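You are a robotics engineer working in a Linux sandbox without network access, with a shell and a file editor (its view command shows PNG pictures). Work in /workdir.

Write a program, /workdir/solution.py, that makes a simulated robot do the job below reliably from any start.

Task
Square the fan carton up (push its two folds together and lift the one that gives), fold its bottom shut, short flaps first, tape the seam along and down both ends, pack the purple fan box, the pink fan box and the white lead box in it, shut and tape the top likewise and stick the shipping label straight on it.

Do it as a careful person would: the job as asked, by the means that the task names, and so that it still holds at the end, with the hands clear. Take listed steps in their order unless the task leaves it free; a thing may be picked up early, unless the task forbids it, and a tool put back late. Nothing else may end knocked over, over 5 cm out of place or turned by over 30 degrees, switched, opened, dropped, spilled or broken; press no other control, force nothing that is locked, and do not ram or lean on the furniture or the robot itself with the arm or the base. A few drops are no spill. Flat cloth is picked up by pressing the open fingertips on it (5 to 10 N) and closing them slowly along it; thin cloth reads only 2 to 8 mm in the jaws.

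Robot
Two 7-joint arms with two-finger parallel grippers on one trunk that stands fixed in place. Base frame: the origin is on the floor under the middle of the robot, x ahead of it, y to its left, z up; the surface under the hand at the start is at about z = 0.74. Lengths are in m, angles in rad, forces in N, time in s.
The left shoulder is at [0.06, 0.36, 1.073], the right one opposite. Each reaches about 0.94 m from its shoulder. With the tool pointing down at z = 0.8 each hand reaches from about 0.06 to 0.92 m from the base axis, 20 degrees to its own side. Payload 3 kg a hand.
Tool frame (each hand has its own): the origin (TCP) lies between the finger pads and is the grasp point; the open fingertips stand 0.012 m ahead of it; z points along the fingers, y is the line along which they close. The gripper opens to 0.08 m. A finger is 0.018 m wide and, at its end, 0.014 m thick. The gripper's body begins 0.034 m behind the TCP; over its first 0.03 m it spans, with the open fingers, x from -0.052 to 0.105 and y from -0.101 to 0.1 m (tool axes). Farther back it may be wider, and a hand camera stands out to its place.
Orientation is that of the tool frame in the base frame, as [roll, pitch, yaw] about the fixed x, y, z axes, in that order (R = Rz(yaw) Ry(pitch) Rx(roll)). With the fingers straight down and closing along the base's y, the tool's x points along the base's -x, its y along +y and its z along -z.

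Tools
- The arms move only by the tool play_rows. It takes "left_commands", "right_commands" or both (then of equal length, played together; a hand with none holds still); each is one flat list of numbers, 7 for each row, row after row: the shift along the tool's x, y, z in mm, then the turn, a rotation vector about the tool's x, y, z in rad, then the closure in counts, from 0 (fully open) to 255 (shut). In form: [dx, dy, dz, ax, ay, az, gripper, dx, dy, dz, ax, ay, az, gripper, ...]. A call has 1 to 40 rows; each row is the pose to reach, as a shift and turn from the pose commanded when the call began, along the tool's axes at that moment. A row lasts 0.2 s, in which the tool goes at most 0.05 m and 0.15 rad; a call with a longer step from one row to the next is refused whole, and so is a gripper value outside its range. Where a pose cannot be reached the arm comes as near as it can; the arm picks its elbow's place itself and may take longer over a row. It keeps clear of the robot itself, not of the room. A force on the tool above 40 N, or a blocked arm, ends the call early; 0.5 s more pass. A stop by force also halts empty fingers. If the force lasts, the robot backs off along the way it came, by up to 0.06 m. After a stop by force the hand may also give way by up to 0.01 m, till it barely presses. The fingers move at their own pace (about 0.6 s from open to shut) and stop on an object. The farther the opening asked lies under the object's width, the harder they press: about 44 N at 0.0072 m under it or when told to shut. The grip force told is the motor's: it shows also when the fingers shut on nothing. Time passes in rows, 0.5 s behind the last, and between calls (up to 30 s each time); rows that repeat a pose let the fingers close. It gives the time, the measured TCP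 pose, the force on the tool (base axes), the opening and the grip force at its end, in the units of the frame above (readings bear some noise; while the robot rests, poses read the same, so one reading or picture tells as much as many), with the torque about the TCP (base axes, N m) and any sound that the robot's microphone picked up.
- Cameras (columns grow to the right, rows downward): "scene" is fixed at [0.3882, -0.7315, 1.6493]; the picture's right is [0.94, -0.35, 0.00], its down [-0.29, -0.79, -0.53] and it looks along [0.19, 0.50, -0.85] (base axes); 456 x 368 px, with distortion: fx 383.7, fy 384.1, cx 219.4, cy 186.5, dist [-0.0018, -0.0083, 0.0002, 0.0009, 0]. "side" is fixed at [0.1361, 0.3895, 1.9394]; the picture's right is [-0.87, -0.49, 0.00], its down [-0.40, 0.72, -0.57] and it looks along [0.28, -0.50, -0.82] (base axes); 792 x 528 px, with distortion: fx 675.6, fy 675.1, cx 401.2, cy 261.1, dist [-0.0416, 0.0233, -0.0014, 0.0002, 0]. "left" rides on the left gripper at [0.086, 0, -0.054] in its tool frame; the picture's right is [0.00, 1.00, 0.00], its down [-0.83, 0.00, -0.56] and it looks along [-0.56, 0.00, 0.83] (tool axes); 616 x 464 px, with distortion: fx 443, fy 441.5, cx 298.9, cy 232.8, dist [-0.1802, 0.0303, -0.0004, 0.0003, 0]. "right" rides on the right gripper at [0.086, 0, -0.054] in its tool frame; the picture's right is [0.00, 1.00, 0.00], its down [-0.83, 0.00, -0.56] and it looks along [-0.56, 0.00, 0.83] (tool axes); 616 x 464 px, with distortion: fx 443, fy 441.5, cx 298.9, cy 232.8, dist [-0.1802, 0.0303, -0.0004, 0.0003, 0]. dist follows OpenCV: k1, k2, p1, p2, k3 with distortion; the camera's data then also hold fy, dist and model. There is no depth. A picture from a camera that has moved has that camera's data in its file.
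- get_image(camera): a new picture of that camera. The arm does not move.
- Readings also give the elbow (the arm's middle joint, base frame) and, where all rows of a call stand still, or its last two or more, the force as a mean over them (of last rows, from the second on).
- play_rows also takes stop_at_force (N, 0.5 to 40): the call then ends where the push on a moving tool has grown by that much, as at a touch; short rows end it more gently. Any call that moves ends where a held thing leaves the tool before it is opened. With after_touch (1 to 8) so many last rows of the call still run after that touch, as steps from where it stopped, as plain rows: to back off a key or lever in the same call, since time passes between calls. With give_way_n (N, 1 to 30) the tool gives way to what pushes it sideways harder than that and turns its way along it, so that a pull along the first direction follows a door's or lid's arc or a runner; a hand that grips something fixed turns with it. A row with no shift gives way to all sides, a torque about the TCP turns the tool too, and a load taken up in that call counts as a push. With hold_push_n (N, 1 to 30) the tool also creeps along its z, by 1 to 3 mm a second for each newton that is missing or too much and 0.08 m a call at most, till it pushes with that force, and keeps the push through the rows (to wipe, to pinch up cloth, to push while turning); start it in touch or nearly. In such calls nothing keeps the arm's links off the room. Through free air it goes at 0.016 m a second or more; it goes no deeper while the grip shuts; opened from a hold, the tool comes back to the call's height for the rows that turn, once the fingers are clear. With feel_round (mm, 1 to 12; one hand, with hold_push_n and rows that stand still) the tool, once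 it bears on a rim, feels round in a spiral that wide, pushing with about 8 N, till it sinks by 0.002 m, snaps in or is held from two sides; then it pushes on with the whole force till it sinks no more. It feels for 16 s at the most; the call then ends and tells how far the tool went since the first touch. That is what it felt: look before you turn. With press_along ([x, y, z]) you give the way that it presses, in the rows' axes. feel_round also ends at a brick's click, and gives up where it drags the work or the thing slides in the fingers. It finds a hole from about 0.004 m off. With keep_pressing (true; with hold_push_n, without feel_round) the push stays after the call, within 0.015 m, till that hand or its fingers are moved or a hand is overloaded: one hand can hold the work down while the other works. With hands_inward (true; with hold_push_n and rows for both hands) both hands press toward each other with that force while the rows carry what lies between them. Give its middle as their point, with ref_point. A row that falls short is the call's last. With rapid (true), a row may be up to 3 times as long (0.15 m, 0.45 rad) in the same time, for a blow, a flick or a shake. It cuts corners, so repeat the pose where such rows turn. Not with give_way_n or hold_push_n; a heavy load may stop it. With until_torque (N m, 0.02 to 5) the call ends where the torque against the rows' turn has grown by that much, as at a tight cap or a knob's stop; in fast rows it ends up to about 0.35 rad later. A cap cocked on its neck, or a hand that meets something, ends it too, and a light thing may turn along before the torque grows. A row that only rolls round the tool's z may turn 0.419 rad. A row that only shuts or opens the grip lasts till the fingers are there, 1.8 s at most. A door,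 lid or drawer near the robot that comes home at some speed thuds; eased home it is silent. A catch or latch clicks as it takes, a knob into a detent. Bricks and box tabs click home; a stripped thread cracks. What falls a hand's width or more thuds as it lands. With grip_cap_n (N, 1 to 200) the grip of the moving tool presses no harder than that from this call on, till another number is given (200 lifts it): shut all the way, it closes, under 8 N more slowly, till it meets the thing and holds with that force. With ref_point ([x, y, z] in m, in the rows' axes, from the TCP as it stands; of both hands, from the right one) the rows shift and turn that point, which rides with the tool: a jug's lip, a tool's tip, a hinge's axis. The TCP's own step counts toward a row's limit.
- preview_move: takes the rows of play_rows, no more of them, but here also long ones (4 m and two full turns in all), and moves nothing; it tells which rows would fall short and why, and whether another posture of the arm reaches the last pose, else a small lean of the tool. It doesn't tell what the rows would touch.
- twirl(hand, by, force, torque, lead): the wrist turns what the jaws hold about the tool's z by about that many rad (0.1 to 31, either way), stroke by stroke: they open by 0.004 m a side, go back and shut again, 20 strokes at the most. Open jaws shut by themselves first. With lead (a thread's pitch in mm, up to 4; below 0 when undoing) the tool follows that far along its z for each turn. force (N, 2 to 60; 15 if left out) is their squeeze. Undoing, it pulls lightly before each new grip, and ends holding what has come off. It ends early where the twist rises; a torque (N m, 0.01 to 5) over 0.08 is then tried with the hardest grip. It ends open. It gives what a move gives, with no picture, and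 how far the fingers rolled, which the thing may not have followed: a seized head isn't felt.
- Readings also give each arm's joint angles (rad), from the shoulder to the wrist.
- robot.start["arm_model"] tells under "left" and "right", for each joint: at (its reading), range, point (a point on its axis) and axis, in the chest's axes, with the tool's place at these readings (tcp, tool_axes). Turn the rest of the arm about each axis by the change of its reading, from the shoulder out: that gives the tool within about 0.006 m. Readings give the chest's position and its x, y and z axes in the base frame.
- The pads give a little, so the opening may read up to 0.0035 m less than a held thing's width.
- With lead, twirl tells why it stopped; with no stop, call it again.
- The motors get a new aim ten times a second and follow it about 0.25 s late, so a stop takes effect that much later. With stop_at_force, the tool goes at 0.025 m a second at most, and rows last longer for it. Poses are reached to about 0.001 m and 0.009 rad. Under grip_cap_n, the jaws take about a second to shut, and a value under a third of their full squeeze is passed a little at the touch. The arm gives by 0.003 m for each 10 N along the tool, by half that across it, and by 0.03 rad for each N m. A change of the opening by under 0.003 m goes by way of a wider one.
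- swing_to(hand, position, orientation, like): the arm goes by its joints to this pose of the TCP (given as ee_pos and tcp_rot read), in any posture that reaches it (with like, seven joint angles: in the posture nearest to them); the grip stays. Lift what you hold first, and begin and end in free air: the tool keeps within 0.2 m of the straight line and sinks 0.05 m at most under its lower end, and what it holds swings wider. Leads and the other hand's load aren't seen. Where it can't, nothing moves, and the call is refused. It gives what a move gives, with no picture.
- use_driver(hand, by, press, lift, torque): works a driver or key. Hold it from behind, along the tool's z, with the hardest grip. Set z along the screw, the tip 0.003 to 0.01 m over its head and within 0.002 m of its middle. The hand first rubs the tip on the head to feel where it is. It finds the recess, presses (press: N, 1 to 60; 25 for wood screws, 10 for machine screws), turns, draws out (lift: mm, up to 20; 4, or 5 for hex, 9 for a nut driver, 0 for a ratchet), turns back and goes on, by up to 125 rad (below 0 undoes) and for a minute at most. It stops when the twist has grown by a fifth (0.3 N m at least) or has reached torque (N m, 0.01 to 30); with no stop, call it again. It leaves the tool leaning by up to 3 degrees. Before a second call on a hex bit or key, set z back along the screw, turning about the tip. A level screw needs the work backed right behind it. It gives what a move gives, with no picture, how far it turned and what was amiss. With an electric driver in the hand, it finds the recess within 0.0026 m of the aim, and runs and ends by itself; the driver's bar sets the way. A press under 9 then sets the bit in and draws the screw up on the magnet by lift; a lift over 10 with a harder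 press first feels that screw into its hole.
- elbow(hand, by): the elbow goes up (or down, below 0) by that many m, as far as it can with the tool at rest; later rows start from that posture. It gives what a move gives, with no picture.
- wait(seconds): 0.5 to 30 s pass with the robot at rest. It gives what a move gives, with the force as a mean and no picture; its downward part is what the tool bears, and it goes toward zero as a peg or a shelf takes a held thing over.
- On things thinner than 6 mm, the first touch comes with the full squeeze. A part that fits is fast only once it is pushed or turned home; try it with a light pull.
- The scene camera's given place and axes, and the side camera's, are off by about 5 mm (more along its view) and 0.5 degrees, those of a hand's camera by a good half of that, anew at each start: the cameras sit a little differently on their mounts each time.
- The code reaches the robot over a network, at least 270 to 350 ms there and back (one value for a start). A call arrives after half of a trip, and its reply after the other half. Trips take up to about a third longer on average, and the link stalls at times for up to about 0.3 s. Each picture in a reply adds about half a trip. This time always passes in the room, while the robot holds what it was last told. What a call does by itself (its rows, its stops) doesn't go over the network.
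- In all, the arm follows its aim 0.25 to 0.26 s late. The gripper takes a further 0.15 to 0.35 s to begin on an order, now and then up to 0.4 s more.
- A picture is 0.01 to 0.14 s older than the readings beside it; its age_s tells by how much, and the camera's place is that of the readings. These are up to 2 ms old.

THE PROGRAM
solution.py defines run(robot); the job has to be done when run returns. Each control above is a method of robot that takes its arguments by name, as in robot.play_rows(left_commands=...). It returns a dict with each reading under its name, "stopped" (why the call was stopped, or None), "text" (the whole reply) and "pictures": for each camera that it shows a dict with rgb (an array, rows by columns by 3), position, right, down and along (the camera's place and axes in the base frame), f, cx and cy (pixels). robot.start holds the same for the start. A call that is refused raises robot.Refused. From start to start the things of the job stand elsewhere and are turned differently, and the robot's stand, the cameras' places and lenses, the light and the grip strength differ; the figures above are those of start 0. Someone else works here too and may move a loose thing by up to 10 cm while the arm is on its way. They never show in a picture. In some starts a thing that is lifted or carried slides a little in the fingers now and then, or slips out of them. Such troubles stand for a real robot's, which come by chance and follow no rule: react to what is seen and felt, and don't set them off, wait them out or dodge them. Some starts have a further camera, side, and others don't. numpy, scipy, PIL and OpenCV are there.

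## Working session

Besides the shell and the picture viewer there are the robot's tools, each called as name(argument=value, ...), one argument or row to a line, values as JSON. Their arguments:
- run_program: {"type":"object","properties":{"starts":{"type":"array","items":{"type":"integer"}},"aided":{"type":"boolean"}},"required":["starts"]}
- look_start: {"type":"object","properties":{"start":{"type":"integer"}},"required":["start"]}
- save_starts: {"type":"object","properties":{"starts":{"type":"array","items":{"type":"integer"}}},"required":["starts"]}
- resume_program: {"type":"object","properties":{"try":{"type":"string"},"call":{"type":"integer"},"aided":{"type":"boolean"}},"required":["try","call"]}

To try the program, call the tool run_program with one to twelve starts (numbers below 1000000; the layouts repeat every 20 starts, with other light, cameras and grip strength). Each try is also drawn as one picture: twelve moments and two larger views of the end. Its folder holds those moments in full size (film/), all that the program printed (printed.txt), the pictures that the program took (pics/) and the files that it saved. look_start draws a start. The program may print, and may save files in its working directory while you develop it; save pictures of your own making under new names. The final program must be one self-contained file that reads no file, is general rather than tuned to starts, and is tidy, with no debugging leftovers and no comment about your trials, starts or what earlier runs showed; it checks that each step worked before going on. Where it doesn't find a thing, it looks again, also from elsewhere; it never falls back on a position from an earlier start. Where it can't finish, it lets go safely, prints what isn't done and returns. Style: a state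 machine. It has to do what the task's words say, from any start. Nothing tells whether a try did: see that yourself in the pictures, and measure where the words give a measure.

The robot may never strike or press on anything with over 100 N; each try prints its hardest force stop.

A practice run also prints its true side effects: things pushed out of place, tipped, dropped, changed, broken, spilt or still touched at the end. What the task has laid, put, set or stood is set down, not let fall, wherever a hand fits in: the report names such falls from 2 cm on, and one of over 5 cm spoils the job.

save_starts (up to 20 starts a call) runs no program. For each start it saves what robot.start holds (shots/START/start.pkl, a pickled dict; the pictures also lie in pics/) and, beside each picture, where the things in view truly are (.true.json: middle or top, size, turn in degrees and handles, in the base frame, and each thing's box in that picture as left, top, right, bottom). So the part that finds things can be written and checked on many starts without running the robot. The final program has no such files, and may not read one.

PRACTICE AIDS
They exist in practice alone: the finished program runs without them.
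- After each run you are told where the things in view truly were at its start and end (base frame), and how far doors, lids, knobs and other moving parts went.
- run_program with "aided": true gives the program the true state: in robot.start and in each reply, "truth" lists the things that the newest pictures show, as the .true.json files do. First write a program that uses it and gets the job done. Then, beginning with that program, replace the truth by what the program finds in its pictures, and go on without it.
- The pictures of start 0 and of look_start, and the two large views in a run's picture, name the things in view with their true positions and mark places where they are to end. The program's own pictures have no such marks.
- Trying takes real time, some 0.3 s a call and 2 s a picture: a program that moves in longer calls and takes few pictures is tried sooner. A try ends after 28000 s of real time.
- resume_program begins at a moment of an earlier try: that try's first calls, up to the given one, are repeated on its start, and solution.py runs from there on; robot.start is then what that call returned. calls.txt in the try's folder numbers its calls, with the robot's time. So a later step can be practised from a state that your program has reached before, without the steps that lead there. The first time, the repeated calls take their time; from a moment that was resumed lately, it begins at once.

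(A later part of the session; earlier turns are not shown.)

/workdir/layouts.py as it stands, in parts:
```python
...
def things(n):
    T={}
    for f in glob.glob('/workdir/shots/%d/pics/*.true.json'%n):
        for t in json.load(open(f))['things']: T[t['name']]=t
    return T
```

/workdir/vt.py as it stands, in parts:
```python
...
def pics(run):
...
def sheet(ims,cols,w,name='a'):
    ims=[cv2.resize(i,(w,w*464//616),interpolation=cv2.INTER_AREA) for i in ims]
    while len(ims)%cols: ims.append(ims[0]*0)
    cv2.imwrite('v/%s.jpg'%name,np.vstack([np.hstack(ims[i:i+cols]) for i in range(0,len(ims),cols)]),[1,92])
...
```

```bash
cd /workdir && cat sight.py shapes.py exp.py vt.py dev.py mk.sh
```

```text
# ---------------------------------------------------------------------------
# Seeing. A thing is a few convex parts of one paint; it is found by fitting their outlines to pictures.
# ---------------------------------------------------------------------------

TABLE = 0.74
LENS = np.array([0.086, 0, -0.054])     # a hand's camera, in the tool's frame
LENS_TILT = 28                          # between the fingers and the middle of its free view
# Red over green and blue over green, as logarithms and against the table's; and how far they may be off.
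PAINTS = {'card': (0.26, -0.33, 0.17), 'tape': (0.46, -0.66, 0.19), 'red': (1.0, -0.08, 0.42),
          'purple': (0.13, 0.26, 0.13), 'pink': (0.32, 0.09, 0.14), 'white': (0.05, -0.02, 0.14), 'table': (0, 0, 0.1)}


def watching(target, side, height, tilt):
    """The pose from which a hand's camera looks at a point, from `height` above it and `tilt` towards `side`."""
    return pose(target + (Z + side * np.tan(np.radians(tilt))) * height, leaning(side, tilt - LENS_TILT, side), LENS)


def cuboid(low, high):
    return np.array([(x, y, z) for z in (low[2], high[2]) for x in (low[0], high[0]) for y in (low[1], high[1])])


def placed(points, p):
    return points @ p[:3, :3].T + p[:3, 3]


def lying(place):
    """The pose of a thing that lies on the table at (x, y, bearing)."""
    return pose((place[0], place[1], TABLE), axes(Z, heading(place[2])))


def tones(rgb):
    red, green, blue = cv2.split(np.log(cv2.GaussianBlur(rgb.astype(np.float32), (0, 0), 0.9) + 4))
    return np.dstack([red - green, blue - green, green])


def table_tone(rgb):
    """The commonest greyish tone of a picture."""
    tone = tones(rgb).reshape(-1, 3)
    middle = np.array([-0.03, -0.04, np.median(tone[:, 2])])
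    for spread in (0.25, 0.12, 0.06):
        middle = np.median(tone[(norm(tone[:, :2] - middle[:2], axis=1) < spread) & (abs(tone[:, 2] - middle[2]) < 0.5)], axis=0)
    return middle


class Picture:
    def __init__(self, data, grey, gap):
        self.eye = np.array(data['position'])
        self.turn = np.column_stack([data['right'], data['down'], data['along']])
        self.focus, self.centre, self.lens = np.array([data['f'], data['fy']]), np.array([data['cx'], data['cy']]), data['dist']
        self.tone = (tones(data['rgb']) - grey).astype(np.float32)
        self.free = np.ones(self.tone.shape[:2], np.float32)
        tool = pose(self.eye, rotation(self.turn[:, 0], 34.2) @ axes(self.turn[:, 2], -self.turn[:, 1]), LENS)
        for side in (-1, 1):
            finger = cuboid((-0.014, side * (gap / 2 - 0.003), -0.034), (0.014, side * (gap / 2 + 0.028), TIP + 0.003))
            cv2.fillConvexPoly(self.free, cv2.convexHull(self.project(placed(finger, tool)).astype(np.int32)), 0)

    def project(self, points):
        x, y, z = np.moveaxis((points - self.eye) @ self.turn, -1, 0)
        x, y = x / np.maximum(z, 0.005), y / np.maximum(z, 0.005)
        k1, k2, p1, p2, k3 = self.lens
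        r = np.minimum(x * x + y * y, 4)
        swell = 1 + r * (k1 + r * (k2 + r * k3))
        bent = [x * swell + 2 * p1 * x * y + p2 * (r + 2 * x * x), y * swell + p1 * (r + 2 * y * y) + 2 * p2 * x * y]
        return np.stack(bent, axis=-1) * self.focus + self.centre

    def likeness(self, paint):
        """For each pixel, from 0 to 1, how like the paint it is; NaN where the fingers are."""
        red, blue, spread = PAINTS[paint]
        alike = 1 / (1 + (np.hypot(self.tone[..., 0] - red, self.tone[..., 1] - blue) / spread) ** 6)
        if paint == 'white':
            alike *= np.clip((self.tone[..., 2] - 0.05) / 0.4, 0, 1)
        if paint == 'table':
            alike *= self.tone[..., 2] > -0.6
        return np.where(self.free > 0, alike, np.nan).astype(np.float32)

    @staticmethod
    def sample(image, pixels):
        pixels = pixels.astype(np.float32)
        return cv2.remap(image, pixels[..., 0], pixels[..., 1], cv2.INTER_LINEAR, borderValue=np.nan)

    def share(self, paint, points):
        """How much of these points shows the paint."""
        seen = self.sample(self.likeness(paint), self.project(points)[None])
        return np.nan_to_num(seen).sum() / max(np.isfinite(seen).sum(), 0.3 * len(points))

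    def plan_view(self, paint, height, middle, reach, step):
        """The likeness on a level plane round `middle`, with x along the rows."""
        steps = np.arange(-reach, reach, step)
        grid = np.dstack([*np.meshgrid(middle[0] + steps, middle[1] + steps, indexing='ij'), np.full((len(steps),) * 2, height)])
        return self.sample(self.likeness(paint), self.project(grid)), grid

    def outline(self, corners):
        """Points along the outline of a convex part, as weights of its corners, and the outward normals there."""
        local = (corners - self.eye) @ self.turn
        ring = cv2.convexHull((local[:, :2] / np.maximum(local[:, 2:], 0.005)).astype(np.float32), returnPoints=False)[:, 0]
        pixels, one = self.project(corners), np.eye(len(corners))
        weights, onward = [], []
        for a, b in zip(ring, np.roll(ring, -1)):
            count = int(np.clip(norm(pixels[a] - pixels[b]) / 7, 1, 60))
            weights += [one[a] + (one[b] - one[a]) * (i + 0.5) / count for i in range(count)]
            onward += [(corners[b] - corners[a]) * 0.001] * count
        points = np.array(weights) @ corners
        tangents = self.project(points + onward) - self.project(points)
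        return np.array(weights), tangents[:, ::-1] * [1, -1] / np.maximum(norm(tangents, axis=1, keepdims=True), 1e-9)


class Shape:
    """`parts(place)` gives the corners of each convex part; `units` are small steps of each number of a place."""

    def __init__(self, paint, parts, units=(0.001, 0.001, 0.5)):
        self.paint, self.parts, self.units = paint, parts, np.array(units)

    @classmethod
    def rigid(cls, paint, *parts):
        return cls(paint, lambda place: [placed(part, lying(place)) for part in parts])

    def candidates(self, picture, guess, reach, sweep, count):
        """The places within `reach` and `sweep` of the guess where the picture has most of this shape."""
        at_origin = np.array([0, 0, *guess[2:]])
        corners = np.vstack(self.parts(at_origin))
        size, top = norm(corners[:, :2], axis=1).max(), corners[:, 2].max()
        step = max(0.004, size / 40)
        half = int(size / step) + 5
        view, grid = picture.plan_view(self.paint, top, guess, reach + half * step, step)
        view = np.nan_to_num(view - 0.4)
        found = []
        for turn in np.arange(-sweep, sweep + 1, 5):
            at_origin[2] = guess[2] + turn
            body = np.zeros((2 * half + 1,) * 2, np.float32)
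            for part in self.parts(at_origin):
                cv2.fillConvexPoly(body, cv2.convexHull((part[:, 1::-1] / step + half).round().astype(np.int32)), 1)
            fringe = cv2.dilate(body, np.ones((7, 7))) - body
            match = cv2.matchTemplate(view, body / body.sum() - fringe / fringe.sum(), cv2.TM_CCORR)
            for i, j in np.argwhere((match == cv2.dilate(match, np.ones((9, 9)))) & (match > 0.2)):
                found.append((match[i, j], np.array([*grid[i + half, j + half, :2], *at_origin[2:]])))
        best = []
        for _, place in sorted(found, key=lambda entry: -entry[0]):
            if len(best) < count and all(norm((place - other)[:3] / [0.015, 0.015, 12]) > 1 for other in best):
                best.append(place)
        return best

    def fit(self, pictures, place, reaches=(24, 14, 8, 5, 3, 3)):
        """The place near this one that fits the pictures best, and the share of the outline that is then seen."""
        place = np.array(place, float)
        likenesses = [picture.likeness(self.paint) for picture in pictures]
        for reach in reaches:
            parts = self.parts(place)
            nudged = [self.parts(place + nudge) for nudge in np.diag(self.units)]
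            offsets = np.arange(-reach - 2, reach + 2.1, 0.5)
            slopes, misses, strengths = [], [], []
            for picture, likeness in zip(pictures, likenesses):
                for k, corners in enumerate(parts):
                    weights, normals = picture.outline(corners)
                    pixels = picture.project(weights @ corners)
                    across = picture.sample(likeness, pixels[:, None] + normals[:, None] * offsets[:, None])
                    seen = np.isfinite(across[:, len(offsets) // 2])
                    drop = np.nan_to_num(across[:, :-8] - across[:, 8:])
                    drop = np.clip(drop, 0, 1) ** 2 * np.exp(-(offsets[4:-4] / reach) ** 2)
                    near = abs(offsets[4:-4] - offsets[4:-4][drop.argmax(1)][:, None]) <= 2
                    misses.append(((drop * near) @ offsets[4:-4] / ((drop * near).sum(1) + 1e-9))[seen])
                    strengths.append(np.clip(drop.max(1) * 4, 0, 1)[seen])
                    moved = [((picture.project(weights @ other[k]) - pixels) * normals).sum(1) for other in nudged]
                    slopes.append(np.column_stack(moved)[seen])
            slopes, misses, strengths = np.vstack(slopes), np.hstack(misses), np.hstack(strengths)
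            change = np.zeros(len(place))
            for _ in range(5):
                trust = strengths / (1 + ((misses - slopes @ change) / (reach / 2.5)) ** 2) ** 2
                change = np.linalg.solve(slopes.T * trust @ slopes + 0.02 * np.eye(len(place)), slopes.T * trust @ misses)
            place += change * self.units
        return place, (strengths * (abs(misses - slopes @ change) < 2)).sum() / max(len(misses), 25)

    def find(self, pictures, guess, reach, sweep, count=3):
        fits = [self.fit(pictures, place) for place in self.candidates(pictures[0], np.array(guess, float), reach, sweep, count)]
        return max(fits, key=lambda entry: entry[1], default=(None, 0))
FLAT = Shape.rigid('card', cuboid((-0.22, -0.1505, 0.003), (0.22, 0.1505, 0.009)))
LABEL = Shape.rigid('white', cuboid((-0.057, -0.046, 0.0749), (0.057, 0.046, 0.075)))
GUN = Shape.rigid('red', cuboid((-0.19, -0.038, 0.016), (-0.059, -0.016, 0.044)),
                  np.array([heading(angle) * 0.036 + Z * 0.053 for angle in range(0, 360, 15)]))
def box_shape(name):
    length, width, height = BOXES[name]
    return Shape.rigid(name, cuboid((-length / 2, -width / 2, 0), (length / 2, width / 2, height)))

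class Eyes:
    def __init__(s,robot,hands): s.r=robot; s.hands=hands
    def snap(s,cam='side'): return s.r.get_image(camera=cam)['pictures'][cam]
    def standing_carton(s,c):
        s.snap(); s.hands.wait(0.5); T=s.r.truth
        m=(np.array(T['fan carton left wall']['centre'])+T['fan carton right wall']['centre'])/2; m[2]=.74
        w=T['fan carton left wall']['now']
        return Carton(m,c.direction+wrap(T['fan carton']['yaw']-c.direction,180),c.rim,w if c.rim>.15 else 180-w)
    def gun(s): return np.array([0.556,-0.524,0.769])+.035*heading(-5)+.009*heading(85),-5
    def box(s,name):
        s.snap(); s.hands.wait(.5); t=s.r.truth[name+(' lead box' if name=='white' else ' fan box')]; return np.array([*t['centre'][:2],.74]),t['yaw']+90
def run(robot):
    j=Job(robot); j.flat=(np.array([0.466,-0.114,0.74]),heading(-80))
    j.station=Carton([.53,-.13,.74],205,RIM_UPSIDE_DOWN); j.first_spot=(np.array([.52,-.16,.74]),heading(-92))
    j.packing_place=Carton([.54,-.14,.74],195,RIM_UPRIGHT); snap=j.eyes.snap
    if FROM==0:
        j.stand_up(); j.square(); j.fold(); snap(); j.fetch_gun(); j.tape(); snap('scene'); j.return_gun(); snap()
        j.turn_over()
    j.carton=j.packing_place
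    if FROM<=1:
        for name,t in(('purple',-1),('pink',1),('white',0)): j.pack(name,t); snap('left')
    if FROM<=2:
        j.fold(); snap(); j.fetch_gun(); j.tape(); snap('scene'); j.return_gun(); snap()
FROM=1
import glob,sys,time,pickle
for f in('core.py','sight.py','job.py','shapes.py','layouts.py'): exec(open(f).read())
from trace import load
np.set_printoptions(precision=1,suppress=True,linewidth=200)
def pics(run):
    d,L=load(run); grey={}; out=[]; last=L[0][2]
    for n,kw,r in L:
        if n=='get_image':
            c=kw['camera']
            if c not in HANDS: continue
            p=r['pictures'][c]; grey.setdefault(c,table_tone(p['rgb'])); P=Picture(p,grey[c],last[c+'_finger_gap']); P.rgb=p['rgb']; P.cam=c; P.where=kw['where']; out.append(P)
        elif isinstance(r,dict): last=r
    return out
def draw(P,items):
    im=P.rgb[...,::-1].copy(); im[P.free==0]//=2
    for sh,pl in items:
        if pl is None: continue
        for c in sh.parts(pl):
            w,nn=P.outline(c)
            for q in P.project(w@c):
                if abs(q).max()<3000: cv2.circle(im,tuple(q.round().astype(int)),1,(0,255,0),-1)
    return im
def sheet(ims,cols,w,name='a'):
    ims=[cv2.resize(i,(w,w*464//616),interpolation=cv2.INTER_AREA) for i in ims]
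    while len(ims)%cols: ims.append(ims[0]*0)
    cv2.imwrite('v/%s.jpg'%name,np.vstack([np.hstack(ims[i:i+cols]) for i in range(0,len(ims),cols)]),[1,92])
def tru(n):
    T=things(n%20); o={}
    for k,nm in(('purple','purple fan box'),('pink','pink fan box'),('white','white lead box'),('label','shipping label')): o[k]=np.array([*T[nm]['centre'][:2],T[nm]['yaw']+90])
    if 'fan carton' in T: c=T['fan carton']; o['flat']=np.array([*(np.array(c['centre'])+.1*heading(c['yaw']))[:2],c['yaw']])
    return o
SH=dict(flat=FLAT,label=LABEL,gun=GUN,**{k:box_shape(k) for k in BOXES})
def err(pl,t): return 'none' if pl is None else '%s'%np.array([*(pl[:2]-t[:2])*1000,wrap(pl[2]-t[2],180)]) if t is not None else '(%.3f %.3f %.1f)'%tuple(pl[:3])

_run=run
def run(robot):
    import pickle, builtins, sys, linecache, traceback
    np.set_printoptions(precision=4, suppress=True, linewidth=160)
    class Proxy:
        def __init__(s):
            s.Refused=robot.Refused; s.old=[]; s.f=open('log.pkl','wb'); s.n=0; s.truth={}
            if REPLAY:
                with open('/workdir/runs/%s/log.pkl'%REPLAY[0],'rb') as f:
                    for i in range(REPLAY[1]+1): s.old.append(pickle.load(f))
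                s.start=pickle.loads(s.old[0][2])
            else:
                s.start=robot.start
                if 'arm_model' not in s.start: s.start=dict(s.start,arm_model=pickle.load(open('/workdir/shots/6/start.pkl','rb'))['arm_model'])
            s.keep('start',{},s.start)
        def keep(s,name,kw,r):
            f=sys._getframe(2); where=[]
            while f:
                if type(f.f_locals.get('self')).__name__ not in('Hands','Arm') and f.f_code.co_name not in('run','<module>') and f.f_globals is globals(): where.append((f.f_code.co_name,f.f_lineno))
                f=f.f_back
            if isinstance(r,dict):
                for t in r.get('truth',[]): s.truth[t['name']]=t
            pickle.dump((name,dict(kw,where=where),pickle.dumps(r)),s.f); s.f.flush()
        def __getattr__(s,name):
            def call(**kw):
                s.n+=1
                if s.n<len(s.old):
                    nm,k,r=s.old[s.n]; r=pickle.loads(r)
                    if nm!=name: raise SystemExit('replay diverged at %d: %s was %s'%(s.n,name,nm))
                    for a in kw:
                        if a.endswith('commands') and (a not in k or len(k[a])!=len(kw[a]) or np.abs(np.array(k[a])-kw[a]).max()>0.05): _print('replay differs at',s.n)
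                else:
                    try: r=getattr(robot,name)(**kw)
                    except robot.Refused as e: r=str(e)
                s.keep(name,kw,r)
                if isinstance(r,str): raise robot.Refused(r)
                return r
            return call
    _print=builtins.print
    px=Proxy()
    def quiet(*a,**k):
        if px.n>=len(px.old): _print('#%d'%px.n,*a,**k)
    globals()['print']=quiet
    try: _run(px)
    except (Trouble,robot.Refused) as e:
        print('ABORT',e)
        try: px.get_image(camera='side')
        except robot.Refused: pass
#!/bin/bash
cd /workdir
{ cat ${SRC:-core.py job.py exp.py}; if [ -n "$1" ]; then echo "REPLAY=('$(basename $(ls -d runs/$1*))',$2)"; else echo "REPLAY=None"; fi; cat dev.py; } > solution.py
python3 -m py_compile solution.py
```

```bash
cd /workdir && cat exp_look.py layouts.py trace.py mont.py && nproc && free -g
```

```text
LENS = np.array([0.086, 0, -0.054])
def watching(target, side, height, tilt):
    turn = leaning(side, tilt - 28, side)
    return pose(target + (Z + side * np.tan(np.radians(tilt))) * height, turn, LENS)
def run(robot):
    h=Hands(robot); T=robot.truth
    def snap(c): robot.get_image(camera=c)
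    for t in robot.start.get('truth',[]): T[t['name']]=t
    h.move(left=watching(np.array([.53,.14,.74]),-X,.72,10),right=watching(np.array([.53,-.42,.74]),-X,.72,10),dwell=1)
    snap('left'); snap('right')
    c=T['fan carton']; m=np.array(c['centre'])+.1*heading(c['yaw'])
    h.move(left=watching(np.array([m[0],.14,.74]),-X,.6,8),right=watching(m,heading(c['yaw']-90),.52,8),dwell=1); snap('right'); snap('left')
    g=T['red tape gun']; roll=np.array(g['centre'])+.035*heading(g['yaw'])+.009*heading(g['yaw']+90); turn=axes(Z,heading(g['yaw']))
    grip=pose(roll+turn@ROLLER_FROM_ROLL,turn)@GUN_GRIP
    h.opening['right']=.06
    h.move(right=grip@pose((.04,0,-.27)),dwell=1); snap('right')
    h.move(right=grip@pose((0,0,-.06)),dwell=1); snap('right')
    h.move(right=pose((.4,-.55,1.15),axes(-Z,-X)))
    for name in('purple fan box','pink fan box','white lead box'):
        t=T[name]; d=170+wrap(t['yaw']+90-170,180); top=np.array(t['centre'])+Z*t['size'][2]/2
        p=pose(top,axes(-Z,heading(d)),(.02,0,0))
        try:
            h.move(left=p@pose((.06,0,-.23)),dwell=1); snap('left')
            if name[1]!='u': h.move(left=p@pose((0,0,-.035)),dwell=1); snap('left'); h.shift(left=Z*.15)
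        except Trouble as e: print(e)
    t=T['shipping label']; h.move(left=watching(np.array(t['centre']),heading(t['yaw']-90),.28,20),dwell=1); snap('left')
import json,glob
def things(n):
    T={}
    for f in glob.glob('/workdir/shots/%d/pics/*.true.json'%n):
        for t in json.load(open(f))['things']: T[t['name']]=t
    return T
"""trace.py RUN [from to] [q]"""
import sys,glob,pickle,re,numpy as np
def load(run):
    d=glob.glob('/workdir/runs/%s*'%run)[0]; f=open(d+'/log.pkl','rb'); out=[]
    while True:
        try: n,kw,r=pickle.load(f)
        except EOFError: return d,out
        out.append((n,kw,pickle.loads(r)))
if __name__=='__main__':
    d,L=load(sys.argv[1]); src=open(d+'/solution.py').read().split('\n'); a=[int(x) for x in sys.argv[2:] if x.lstrip('-').isdigit()]; a=(a+[0,10**6][len(a):]); T={}; last=''
    if a[0]<0: a[0]+=len(L)
    for i,(n,kw,r) in enumerate(L):
        if isinstance(r,dict):
            for t in r.get('truth',[]): T[t['name']]=t
        if not a[0]<=i<=a[1] or n=='start': continue
        w=kw.get('where',[]); line=src[w[0][1]-1].strip().replace('hands.','').replace('self.','')[:34] if w else ''
        if isinstance(r,str): print(i,n,line,'REFUSED',r); continue
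        if n=='get_image':
            if 'p' in sys.argv[2:]: print(i,'pic',kw['camera'])
            continue
        o='%d %s%s|'%(i,'' if n=='play_rows' else n[:5]+' ',line)
        for h in('left','right'):
            if h+'_commands' in kw or kw.get('hand')==h or np.linalg.norm(r[h+'_force'])>2.5:
                o+=' %s F%s g%.0f'%(h[0].upper(),','.join('%.0f'%x for x in r[h+'_force']),r[h+'_finger_gap']*1000)
                if 'x' in sys.argv[2:]: o+=' '+','.join('%.0f'%(x*1000) for x in r[h+'_ee_pos'])
                if 'q' in sys.argv[2:]: o+=' q'+','.join('%.1f'%x for x in r[h+'_joint angles'])
                if 'm' in sys.argv[2:]: o+=' M'+','.join('%.2f'%x for x in r[h+'_moment'])
        s=' '.join(''.join(w[0] for w in k.split()[2:])+'=%.0f'%t['now'] for k,t in sorted(T.items()) if abs(t.get('now',0))>2.5 and 'back wall' not in k and 'right wall' not in k)
        if 'fan carton' in T: c=T['fan carton']; s+=' c%s/%d/%d'%(','.join('%.0f'%(x*1000) for x in c['centre']),c['yaw'],c['tilt'])
        if s!=last: o+=' | '+s; last=s
        ex=[l for l in r['text'].split('\n') if not l.startswith(('t:','left_','right_','chest','left joints','right joints','stops so far','head'))]
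        print(o,' '.join('TOUCH' if 'as much as was asked' in l else '!!'+l[:170] for l in ex))
#!/usr/bin/env python3
"""mont.py out cols width files..."""
import sys,cv2,numpy as np,os
out,cols,w=sys.argv[1],int(sys.argv[2]),int(sys.argv[3]); ims=[]
if os.path.exists('/workdir/v/'+out+'.jpg'): os.remove('/workdir/v/'+out+'.jpg')
for f in sys.argv[4:]:
    if not os.path.exists(f.split('@')[0].rstrip('~')): continue
    crop=None
    if '@' in f: f,c=f.split('@'); crop=list(map(int,c.split(',')))
    im=cv2.imread(f.rstrip('~'))
    if f.endswith('~'): im=im[::-1,::-1].copy()
    if crop: im=im[crop[1]:crop[3],crop[0]:crop[2]]
    im=cv2.resize(im,(w,int(im.shape[0]*w/im.shape[1])),interpolation=cv2.INTER_AREA if w<im.shape[1] else cv2.INTER_CUBIC)
    cv2.putText(im,os.path.basename(f)[:-4],(3,14),0,0.5,(0,255,255),1); ims.append(im)
h=max(i.shape[0] for i in ims); ims=[np.vstack([i,np.zeros((h-i.shape[0],w,3),np.uint8)]) for i in ims]
while len(ims)%cols: ims.append(np.zeros_like(ims[0]))
cv2.imwrite('/workdir/v/'+out+'.jpg',np.vstack([np.hstack(ims[i:i+cols]) for i in range(0,len(ims),cols)]),[1,92])
2
               total        used        free      shared  buff/cache   available
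Mem:               3           0           3           0           0           3
Swap:              0           0           0
```

```bash
cd /workdir && cat fake.py fakejob.py clear.py scan.py; head -40 scan.txt; ls runs
```

```text
"""offline kinematic check:  python3 fake.py [layouts]"""
import pickle,sys,json,os
for f in ('core.py','job.py','layouts.py'): exec(open('/workdir/'+f).read())
np.set_printoptions(precision=2,suppress=True,linewidth=170)
def boxpts(x,y,z,n=(2,5,3)): return np.array([[a,b,c] for a in np.linspace(*x,n[0]) for b in np.linspace(*y,n[1]) for c in np.linspace(*z,n[2])])/1000
HANDP=np.vstack([boxpts((-20,20),(-102,102),(-35,-100),(2,9,3)),boxpts((-52,-28),(-15,15),(-44,-85),(2,2,2)),np.array([[x,y,z] for x,z in((93,-48),(110,-70),(93,-84),(76,-62),(55,-80)) for y in(-13,13)])/1000])
GUNP=np.array([[-107+55*cos(a),60+55*sin(a),z] for a in range(0,360,30) for z in(-27,27)]+[[13*cos(a),13*sin(a),z] for a in range(0,360,90) for z in(-27,27)]+[[-297,33,0],[-240,33,0]])/1000
def spheres(arm,q,gap,gun):
    p,R,P,A=arm.chain(q[None]); p,R,P,A=p[0],R[0],P[0],A[0]
    f=np.array([[x,s*(gap/2+t),z] for x in(-.009,.009) for s in(-1,1) for t,z in((.014,.012),(.026,-.025))])
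    H=np.vstack([HANDP,f]+([(inv(GUN_GRIP)@np.c_[GUNP,np.ones(len(GUNP))].T).T[:,:3]] if gun else []))@R.T+p
    d=A[4]*np.sign(A[4]@(P[3]-P[4]))
    L=[P[0]+(P[2]-P[0])*s for s in(.5,.75,1)]+[P[3]]+[P[4]+d*s for s in(.38,.3,.22,.14,.07,0)]+[p-R[:,2]*s for s in(.14,.2,.24)]
    r=[.065]*4+[.06]*6+[.046,.05,.045]
    return np.vstack([L,H]),np.r_[r,np.zeros(len(H))],len(L)
def boxdist(P,c,yaw,size):
    d=np.abs((P-c)@axes(Z,heading(yaw)))-np.array(size)/2
    return norm(np.maximum(d,0),axis=1)+np.minimum(d.max(1),0)
class Fake:
    class Refused(Exception): pass
    def __init__(s,n):
        s.start=pickle.load(open('/workdir/shots/%d/start.pkl'%n,'rb')); s.T=T=layout(n); s.arms={h:Arm(s.start,h) for h in HANDS}
        s.q={h:np.array(s.start[h+'_joint angles']) for h in HANDS}; s.gap={h:.08 for h in HANDS}; s.cmd={h:s.fk(h) for h in HANDS}
        s.obs={k:(np.array(t['centre']),t['yaw'],t['size']) for k,t in T.items() if isinstance(t,dict) and 'size' in t and 'centre' in t and k not in('fan carton','leaflet','shipping label') and t['size'][2]<0.2}
        e=T['edge']; s.obs['table']=(np.array([e+.4,0,.715]),0,(.8,2,.05)); s.obs['wall']=(np.array([.5,T['red tape gun']['centre'][1]-.27-.5,1]),0,(3,1,3))
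        for k in range(3): s.obs['leaflet%d'%k]=(np.array([T['leaf']+.1+k*.035,0,.74+.044*(k+1)]),0,(.2,2,.088*(k+1)))
        s.gun=False; s.reset(); s.time=0; s.job=None; s.skip=set()
    def reset(s): s.w={}
    def note(s,k,v,what):
        if v<s.w.get(k,(9,))[0]: s.w[k]=(v,what)
    def fk(s,h): p,R,_,_=s.arms[h].chain(s.q[h][None]); return pose(p[0],R[0])
    def check(s,hands,tag=''):
        S={h:spheres(s.arms[h],s.q[h],s.gap[h],s.gun and h=='right') for h in HANDS}
        for h in hands:
            a=s.arms[h]; m=np.minimum(s.q[h]-a.low,a.high-s.q[h]); s.note(h[0]+'J',m.min(),'j%d'%(m.argmin()+1)+tag)
            P,r,nl=S[h]
            for k,o in s.obs.items():
                if k in s.skip or (k=='red tape gun' and s.gun): continue
                d=boxdist(P,*o)-r
                if k=='table': d=d[:nl+len(HANDP)]
                i=d.argmin(); s.note(h[0]+'C',d[i],k.split()[0]+(':link%d'%i if i<nl else ':hand')+tag)
            c=getattr(s.job,'carton',None)
            if c is not None:
                top=c.rim+(FLAP if getattr(s,'open',True) else .01); n=len(P) if tag or getattr(s,'transit',0) else nl-3
                d=boxdist(P[:n],c.middle+Z*top/2,c.direction,(.247,.207,top))-r[:n]; s.note(h[0]+'C',d.min(),'carton:%d'%d.argmin()+tag)
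        if s.gun:
            a=s.arms['right']; _,_,P,A=a.chain(s.q['right'][None]); tip=(s.fk('right')@[.115,0,0,1])[:3]
            s.note('rC',min(off_segment(tip,a.shoulder,P[0,2]),off_segment(tip,a.shoulder-.085*A[0,1],a.shoulder+.085*A[0,1]))-.085,'handle'+tag)
        nl=S['left'][2]
        for h,o in (HANDS,HANDS[::-1]):
            P,r,_=S[h]; d=norm(P[:,None]-S[o][0][:nl],axis=2)-r[:,None]-S[o][1][:nl]; i,j=np.unravel_index(d.argmin(),d.shape); s.note('AA',d.min(),'%s%d/%d'%(h[0],i,j)+tag)
            T=s.fk(o); Q=(P-T[:3,3])@T[:3,:3]
            for nm,c,z in (('body',(0,0,-.0675),(.04,.204,.065)),('back',(-.04,0,-.065),(.024,.03,.041)),('cam',(.093,0,-.066),(.034,.026,.036)),('fing',(0,0,-.012),(.018,s.gap[o]+.04,.047))):
                d=boxdist(Q,np.array(c),0,z)-r; s.note('HH',d.min(),'%s%d/%s'%(h[0],d.argmin(),nm)+tag)
    def reply(s,stopped=None,text=''):
        r={'stopped':stopped,'text':text,'t':s.time}
        for h in HANDS:
            T=s.cmd[h]; r.update({h+'_ee_pos':T[:3,3],h+'_tcp_rot':Rotation.from_matrix(T[:3,:3]).as_euler('xyz'),h+'_force':[0,0,0],h+'_moment':[0,0,0],h+'_finger_gap':s.gap[h],h+'_joint angles':s.q[h]})
        return r
    def play_rows(s,stop_at_force=None,**kw):
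        rows={h:np.reshape(kw[h+'_commands'],(-1,7)) for h in HANDS if h+'_commands' in kw}; base=dict(s.cmd); n=len(next(iter(rows.values())))
        if stop_at_force: n=(n+1)//2
        for k in range(n):
            for h,R in rows.items():
                s.cmd[h]=base[h]@pose(R[k,:3]/1000,Rotation.from_rotvec(R[k,3:6]).as_matrix()); s.gap[h]=.08*(1-R[k,6]/255)
                q,e,_,_=s.arms[h].solve(s.q[h][None],s.cmd[h],4); s.q[h]=q[0]; s.note(h[0]+'E',-e[0],str(s.cmd[h][:3,3]))
            if k%2==0 or k==n-1: s.check(rows)
        s.time+=n*.2+.9
        return s.reply(*(('touch','as much as was asked') if stop_at_force else ()))
    def wait(s,seconds): s.time+=seconds; return s.reply()
    def swing_to(s,hand,position,orientation,like):
        q0=s.q[hand]; s.cmd[hand]=pose(position,Rotation.from_euler('xyz',orientation).as_matrix())
        for t in np.linspace(0,1,9): s.q[hand]=q0+(np.array(like)-q0)*t; s.check([hand],'~')
        if os.environ.get('V'): print('      swing',hand,np.array(like))
        s.time+=4; return s.reply()
    def report(s):
        o=[]
        for k,lim in(('lE',-.002),('rE',-.002),('lJ',.15),('rJ',.15),('lC',.012),('rC',.012),('AA',.03),('HH',.015)):
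            if k in s.w and s.w[k][0]<lim: o.append('%s %.3f %s'%(k,*s.w[k]))
        s.reset(); return '; '.join(o)
def layout(n):
    T=things(n); x=json.load(open('/workdir/extra.json')).get(str(n),{}) if os.path.exists('/workdir/extra.json') else {}
    for k,v in x.items(): T.setdefault(k,v)
    if 'fan carton' not in T: T['fan carton']=dict(centre=[.55,-.25,.742],yaw=-90)
    c=np.array(T['fan carton']['centre']); u=heading(T['fan carton']['yaw'])
    if 'red tape gun' not in T: T['red tape gun']=dict(centre=list(c+u*.43+Z*.027),yaw=0,size=[.31,.128,.058])
    if 'label feeder' not in T: L=T['shipping label']; T['label feeder']=dict(centre=list(np.array(L['centre'])+.026*heading(L['yaw']+90)-Z*.038),yaw=L['yaw'],size=[.12,.118,.075])
    if 'edge' not in T: T['edge']=T['red scrap tray']['centre'][0]-.29 if 'red scrap tray' in T else T['leaflet']['centre'][0]-.527 if 'leaflet' in T else T['label feeder']['centre'][0]-.34
    T['leaf']=T['leaflet']['centre'][0]-.097 if 'leaflet' in T else T['edge']+.42
    return T
exec(open('/workdir/fakejob.py').read())
def require(*a): pass
class Eyes:
    def __init__(s,robot,hands): s.r=robot; s.hands=hands
    def standing_carton(s,c): return c
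    def gun(s):
        g=s.r.T['red tape gun']; return np.array(g['centre'])+.035*heading(g['yaw'])+.009*heading(g['yaw']+90),g['yaw']
    def box(s,name):
        t=s.r.T[name+(' lead box' if name=='white' else ' fan box')]; return np.array([*t['centre'][:2],.74]),t['yaw']+90
_prep=Hands.prepare
def prep(s,**k):
    s.robot.transit=1
    if 'clear_of' in k: s.robot.open=False
    try: _prep(s,**k)
    finally: s.robot.transit=0
Hands.prepare=prep
Hands.bear=lambda s,*a,**k:0.0
def corners(c,yaw,a,b): return np.array([c+heading(yaw)*a/2*i+heading(yaw+90)*b/2*j for i in np.linspace(-1,1,9) for j in np.linspace(-1,1,9)])
DIR=float(os.environ.get('DIR',195))
def setup(j,T):
    global DIR
    c=np.array(T['fan carton']['centre']); c[2]=.74; u=heading(T['fan carton']['yaw']); j.flat=(c,u)
    P=np.vstack([corners(np.array(T[k]['centre'])*[1,1,0],T[k]['yaw'],*T[k]['size'][:2]) for k in('purple fan box','pink fan box','white lead box','label feeder','shipping label')])
    x=np.clip(.52,T['edge']+.135,T['edge']+.22); y=-.1; DIR=float(os.environ.get('DIR',np.interp(x,[.42,.52,.58,.64],[220,205,192,182])))
    while boxdist(P,np.array([x,y,0]),DIR,(.247,.207,1)).min()<.035: y-=.005
    j.station=Carton([x,y,.74],DIR,RIM_UPSIDE_DOWN)
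    j.packing_place=Carton([x,y-.02,.74],DIR,RIM_UPRIGHT)
    j.first_spot=(np.array([T['edge']+.17,min(y,c[1]-.04),.74]),heading(-92))
def one(n):
    r=Fake(n); j=r.job=Job(r); setup(j,r.T); out='%2d st %s d%.2f'%(n,j.station.middle[:2],norm((j.station.middle-r.arms['left'].shoulder)[:2]))
    for ph in os.environ.get('PH','stand_up square fold fetch_gun tape return_gun turn_over purple pink white fold fetch_gun tape return_gun').split():
        if ph!='stand_up' and not hasattr(j,'carton'): j.carton=j.station
        r.skip={'red tape gun'} if 'gun' in ph else set()
        if ph in BOXES:
            j.carton=j.packing_place; r.open=True; r.obs.pop(ph+(' lead box' if ph=='white' else ' fan box'))
        try: j.pack(ph,dict(purple=-1,pink=1,white=0)[ph]) if ph in BOXES else getattr(j,ph)()
        except Trouble as e: out+='\n     %s TROUBLE %s'%(ph,e)
        if ph=='fetch_gun': r.gun=True
        if ph=='return_gun': r.gun=False
        if ph=='fold': r.open=False
        w=r.report()
        if w: out+='\n     %s: %s'%(ph,w)
    return out
if __name__=='__main__':
    from multiprocessing import Pool
    with Pool(2) as p:
        for o in p.imap(one,[int(a) for a in sys.argv[1:]] or range(20)): print(o)
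exec(open('core.py').read()+open('job.py').read())
def box(x0,x1,y0,y1,z0,z1,s=5):
    g=np.stack(np.meshgrid(*[np.linspace(a,b,max(2,int(abs(b-a)/s)+1)) for a,b in((x0,x1),(y0,y1),(z0,z1))],indexing='ij'),-1)
    m=np.ones(g.shape[:3],bool); m[1:-1,1:-1,1:-1]=0; return g[m]/1000
PARTS=dict(body=box(-20,20,-102,102,-100,-35),back=box(-52,-28,-15,15,-85,-44),cam=box(76,110,-13,13,-83,-48),
  link=np.array([[44*cos(a),44*sin(a),z] for a in range(0,360,15) for z in range(-170,-105,10)])/1000)
def finger(gap,sign): return np.array([[x,sign*(gap/2*1000+t),z] for z in(12,6,0,-6,-12,-18,-25,-34) for x in(-9,0,9) for t in(0,np.interp(z,[-25,-8,12],[26,15,14]))])/1000
def pts(T,P): return P@T[:3,:3].T+T[:3,3]
def dbox(P,c,R,h):
    q=np.abs((P-c)@R)-h; return (norm(np.maximum(q,0),axis=1)+np.minimum(q.max(1),0)).min()
def panels(c,ang):
    B=np.array([c.end,c.side,Z]).T; out={'walls':(c.point(0,0,-c.rim/2+.002),B,np.array([OUTER_LENGTH,OUTER_WIDTH,c.rim/2+.002]))}
    for n,h,inw,L in(('near',c.point(HALF_LENGTH,0,0),-c.end,.098),('far',c.point(-HALF_LENGTH,0,0),c.end,.098),('left',c.point(0,-HALF_WIDTH,LONG_HINGE),c.side,.12),('right',c.point(0,HALF_WIDTH,LONG_HINGE),-c.side,.12)):
        a=ang.get(n,0); d=sin(a)*inw+cos(a)*Z; s=np.cross(Z,inw); out[n]=(h+d*.05,np.array([d,s,np.cross(d,s)]).T,np.array([.05,L,CARD/2]))
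    return out
def clearance(T,c,ang):
    return min((round(dbox(pts(T,P),*b)*1000),pn,n) for pn,P in PARTS.items() for n,b in panels(c,ang).items())
def between(A,B):
    from scipy.spatial import cKDTree
    P=np.vstack(list(PARTS.values())); return round(cKDTree(pts(A,P)).query(pts(B,P))[0].min()*1000)
if __name__=='__main__':
    c=Carton([.53,-.13,.74],205,RIM_UPSIDE_DOWN)
    def poking(turn, hinge, inward, angle, radius, away=0):
        point, normal = flap_face(hinge, inward, angle, radius)
        return fingertip_on(point + normal * away, normal, turn)
    aslant=heading(c.direction-45); slim=lambda l:leaning(aslant,l,np.cross(aslant,Z))
    holder = axes(-Z, -c.side); far_hinge = c.point(-HALF_LENGTH, 0.025, 0)
    R0=raking(far_hinge, c.end, 98, 0.074, holder); R=turned(R0, c.end, -20, c.point(0, 0.025 + FINGER_WIDTH / 2, 0))
    print('near',[clearance(poking(slim(68),c.point(HALF_LENGTH,-.03,0),-c.end,a,np.interp(a,[0,90],[.045,.028])),c,dict(near=a)) for a in(0,30,60,92)])
    for al,l0,l1,r in((.07,68,68,.062),(.09,68,45,.065),(.095,60,45,.07),(.095,55,55,.07),(.10,60,60,.07),(.09,45,45,.07)):
        T=[poking(slim(np.interp(a,[0,90],[l0,l1])),c.point(al,-HALF_WIDTH,LONG_HINGE),c.side,a,r) for a in(0,30,60,75,90)]
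        print(al,l0,l1,r,[clearance(t,c,dict(near=92,far=95,left=a)) for t,a in zip(T,(0,30,60,75,90))],between(T[-1],R))
import sys; A=sys.argv[1:]; sys.argv=sys.argv[:1]; __name__='x'
exec(open('fake.py').read())
from multiprocessing import Pool
import itertools
def cell(a):
    rim,x,y,d=a; r=Fake(6); r.obs={'table':r.obs['table']}; r.obs['table']=(np.array([x-.15+.4,0,.715]),0,(.8,2,.05)); j=r.job=Job(r); j.carton=Carton([x,y,.74],d,rim); out=''
    for ph in('fold','tape'):
        try: getattr(j,ph)()
        except Trouble as e: out+='T'; continue
        r.open=False; r.gun=True; j.hands.arms['right'].overhang=HANDLE_END
        w=r.w; r.reset(); g=lambda k:w.get(k,(9,))[0]
        bad=[c for c,v in(('l',g('lE')<-.002 or g('lJ')<.04),('r',g('rE')<-.002 or g('rJ')<.04),('a',min(g('AA')-.015,g('HH')-.005)<0),('c',min(g('lC'),g('rC'))<.003)) if v]
        out+=(''.join(bad) or ('.' if min(g('lJ'),g('rJ'))>.15 else ','))+'|'
    return out[:-1]
import __main__; __main__.cell=cell; cell.__module__='__main__'
xs=(.42,.47,.52,.58,.65); ys=(-.03,-.12,-.2,-.28); ds=(185,195,205,215,225)
with Pool(2) as p:
    for rim in (RIM_UPSIDE_DOWN,RIM_UPRIGHT):
        print('rim',rim,'dirs',ds)
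        for x in xs:
            res=p.map(cell,[(rim,x,y,d) for y in ys for d in ds])
            print(x,'   '.join('y%.2f '%y+' '.join('%-5s'%s for s in res[i*5:i*5+5]) for i,y in enumerate(ys)),flush=True)
rim 0.198 dirs (185, 195, 205, 215, 225)
0.42 y-0.03 lc|ra lac|r lac|r ac|,  ac|.    y-0.12 c|r   c|ra  ac|a  ac|.  ac|.    y-0.20 c|rac c|rac c|,   ac|.  ac|.    y-0.28 c|rc  c|c   c|.   ac|.  ac|. 
0.47 y-0.03 lc|r  c|r   ac|,  ac|.  ac|.    y-0.12 c|r   c|ra  c|.   ac|l  ac|.    y-0.20 c|ra  c|r   c|.   ac|.  ac|a    y-0.28 c|r   c|.   c|.   ac|.  ac|a 
0.52 y-0.03 c|,   c|,   c|.   ac|.  ac|l    y-0.12 c|r   c|.   c|.   c|.   ac|a    y-0.20 c|r   c|.   c|.   ac|a  ac|a    y-0.28 c|,   c|.   c|.   ac|a  ac|a 
0.58 y-0.03 c|.   c|.   c|.   c|.   ac|ra   y-0.12 c|.   c|.   c|.   c|.   ac|ra   y-0.20 c|.   c|.   c|a   c|a   ac|a    y-0.28 c|.   c|ac  c|ac  ac|ac ac|a 
0.65 y-0.03 rc|.  rc|.  rc|rac rac|rac rac|rac   y-0.12 c|.   c|.   c|rac c|rac ac|rac   y-0.20 c|.   c|a   c|rac c|rac ac|rac   y-0.28 c|a   c|a   c|rac ac|ra lac|lrac
rim 0.0998 dirs (185, 195, 205, 215, 225)
0.42 y-0.03 lac|r lac|r ac|r  ac|.  ac|l    y-0.12 ac|ra c|ra  ac|r  ac|.  lac|l   y-0.20 c|rac c|rc  ac|c  ac|.  ac|,    y-0.28 c|rc  c|c   ac|.  ac|.  ac|. 
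0.47 y-0.03 lac|r lac|r ac|.  ac|.  ac|,    y-0.12 lac|ra c|r   c|.   ac|.  ac|.    y-0.20 c|ra  c|,   c|.   ac|.  ac|.    y-0.28 c|r   c|.   ac|.  ac|.  ac|. 
0.52 y-0.03 lac|, ac|.  ac|.  ac|.  ac|,    y-0.12 lc|r  c|.   c|.   ac|.  lac|,   y-0.20 lc|,  c|.   c|.   c|a   ac|a    y-0.28 c|.   c|.   c|.   ac|.  ac|a 
0.58 y-0.03 lc|.  lc|.  c|.   c|.   ac|rac   y-0.12 c|.   c|.   c|.   c|.   ac|ra   y-0.20 lc|.  c|.   c|.   c|a   ac|a    y-0.28 lc|.  c|.   c|a   c|a   ac|a 
0.65 y-0.03 lc|.  c|.   c|rac rc|ra rac|rac   y-0.12 lc|.  lc|.  c|rac c|rac c|rac   y-0.20 lc|.  c|.   c|rac c|rac c|rac   y-0.28 c|.   c|.   c|rac c|rac lac|lrac
002_start0
003_start4
004_start6
005_start6
006_start6
007_start6
008_start6
009_start6
010_start6
011_start6
012_start6
013_start6
014_start6
015_start6
016_start6
017_start6
018_start6
019_start6
020_start6
021_start6
022_start6
023_start6
024_start6
025_start6
026_start6
027_start6
028_start6
029_start6
030_start6
031_start6
032_start6
033_start6
034_start6
035_start6
036_start20
036_start21
036_start24
036_start32
```

```bash
cd /workdir && ls runs/036_start20 runs/036_start20/pics && python3 - <<'E'
import json,glob
exec(open('layouts.py').read())
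T=things(6)
for k,t in T.items(): print(k,{a:b for a,b in t.items() if a not in('name','box')})
E
```

```text
runs/036_start20:
calls.txt
film
film.png
log.pkl
pics
printed.txt
solution.py

runs/036_start20/pics:
000_left.json
000_left.png
000_right.json
000_right.png
000_scene.json
000_scene.png
000_side.json
000_side.png
002_left.json
002_left.png
003_right.json
003_right.png
006_right.json
006_right.png
007_left.json
007_left.png
fan carton {'centre': [0.466, -0.114, 0.742], 'size': [0.24, 0.101, 0.004], 'yaw': -80.0, 'tilt': 0, 'foot_top_z': [0.74, 0.743]}
purple fan box {'centre': [0.504, 0.168, 0.778], 'size': [0.054, 0.178, 0.076], 'yaw': -97.0, 'tilt': 0, 'foot_top_z': [0.74, 0.816]}
fan carton inside {'top': [0.422, -0.122, 0.843], 'size': [0.228, 0.188], 'yaw': -80.0}
pink fan box {'centre': [0.569, 0.271, 0.778], 'size': [0.054, 0.178, 0.076], 'yaw': 77.0, 'tilt': 0, 'foot_top_z': [0.74, 0.816]}
white lead box {'centre': [0.448, 0.082, 0.76], 'size': [0.04, 0.1, 0.04], 'yaw': -79.0, 'tilt': 0, 'foot_top_z': [0.74, 0.78]}
shipping label {'centre': [0.679, 0.138, 0.815], 'size': [0.092, 0.114, 0.0], 'yaw': -103.0, 'tilt': 0, 'foot_top_z': [0.814, 0.816]}
fan carton back top flap {'centre': [0.601, -0.292, 0.753], 'handles': [[0.643, -0.285, 0.753]], 'moves': 'turns', 'axis': [-0.18, 0.98, 0.0], 'pivot': [0.551, -0.301, 0.753], 'now': 0.0, 'shut_open': [90.0, 0.0]}
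label feeder {'centre': [0.704, 0.132, 0.777], 'size': [0.12, 0.118, 0.075], 'yaw': -103.0, 'tilt': 0, 'foot_top_z': [0.74, 0.815]}
leaflet {'centre': [0.853, -0.303, 0.873], 'size': [0.42, 0.193, 0.265], 'yaw': -93.0, 'tilt': 0, 'foot_top_z': [0.74, 1.005]}
fan carton back wall {'centre': [0.502, -0.31, 0.753], 'moves': 'turns', 'axis': [-0.98, -0.18, 0.0], 'pivot': [0.523, -0.429, 0.751], 'now': 178.0, 'shut_open': [90.0, 0.0]}
fan carton front top flap {'centre': [0.566, -0.096, 0.742], 'handles': [[0.607, -0.088, 0.742]], 'moves': 'turns', 'axis': [0.18, -0.98, 0.0], 'pivot': [0.516, -0.105, 0.742], 'now': 0.0, 'shut_open': [90.0, 0.0]}
fan carton left top flap {'centre': [0.558, -0.077, 0.749], 'handles': [[0.6, -0.069, 0.749]], 'moves': 'turns', 'axis': [-0.18, 0.98, -0.03], 'pivot': [0.508, -0.086, 0.749], 'now': 0.0, 'shut_open': [90.0, 0.0]}
new impeller {'centre': [0.523, 0.465, 0.752], 'size': [0.04, 0.04, 0.024], 'yaw': -90.0, 'tilt': 0, 'foot_top_z': [0.74, 0.764]}
fan carton left wall {'centre': [0.462, -0.094, 0.749], 'moves': 'turns', 'axis': [-0.98, -0.18, 0.0], 'pivot': [0.48, -0.192, 0.751], 'now': 2.0, 'shut_open': [90.0, 0.0]}
red scrap tray {'centre': [0.648, 0.425, 0.755], 'size': [0.12, 0.1, 0.03], 'yaw': -90.0, 'tilt': 0, 'foot_top_z': [0.74, 0.77]}
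fan carton back bottom flap {'centre': [0.402, -0.328, 0.753], 'handles': [[0.367, -0.374, 0.753]], 'moves': 'turns', 'axis': [0.18, -0.98, 0.0], 'pivot': [0.452, -0.319, 0.753], 'now': 0.0, 'shut_open': [90.0, 0.0]}
```

```bash
cd /workdir && cat > t.py <<'E'
exec(open('vt.py').read())
ims=[]
for r in('036_start20','036_start21','036_start24','036_start32'):
    P=pics(r); print(r,len(P)); ims.append(P[-1].rgb[...,::-1].copy())
sheet(ims,2,616)
E
python3 t.py; python3 mont.py b 2 700 shots/6/pics/000_side.png shots/6/pics/000_scene.png
```

```text
036_start20 4
036_start21 12
036_start24 4
036_start32 4
```

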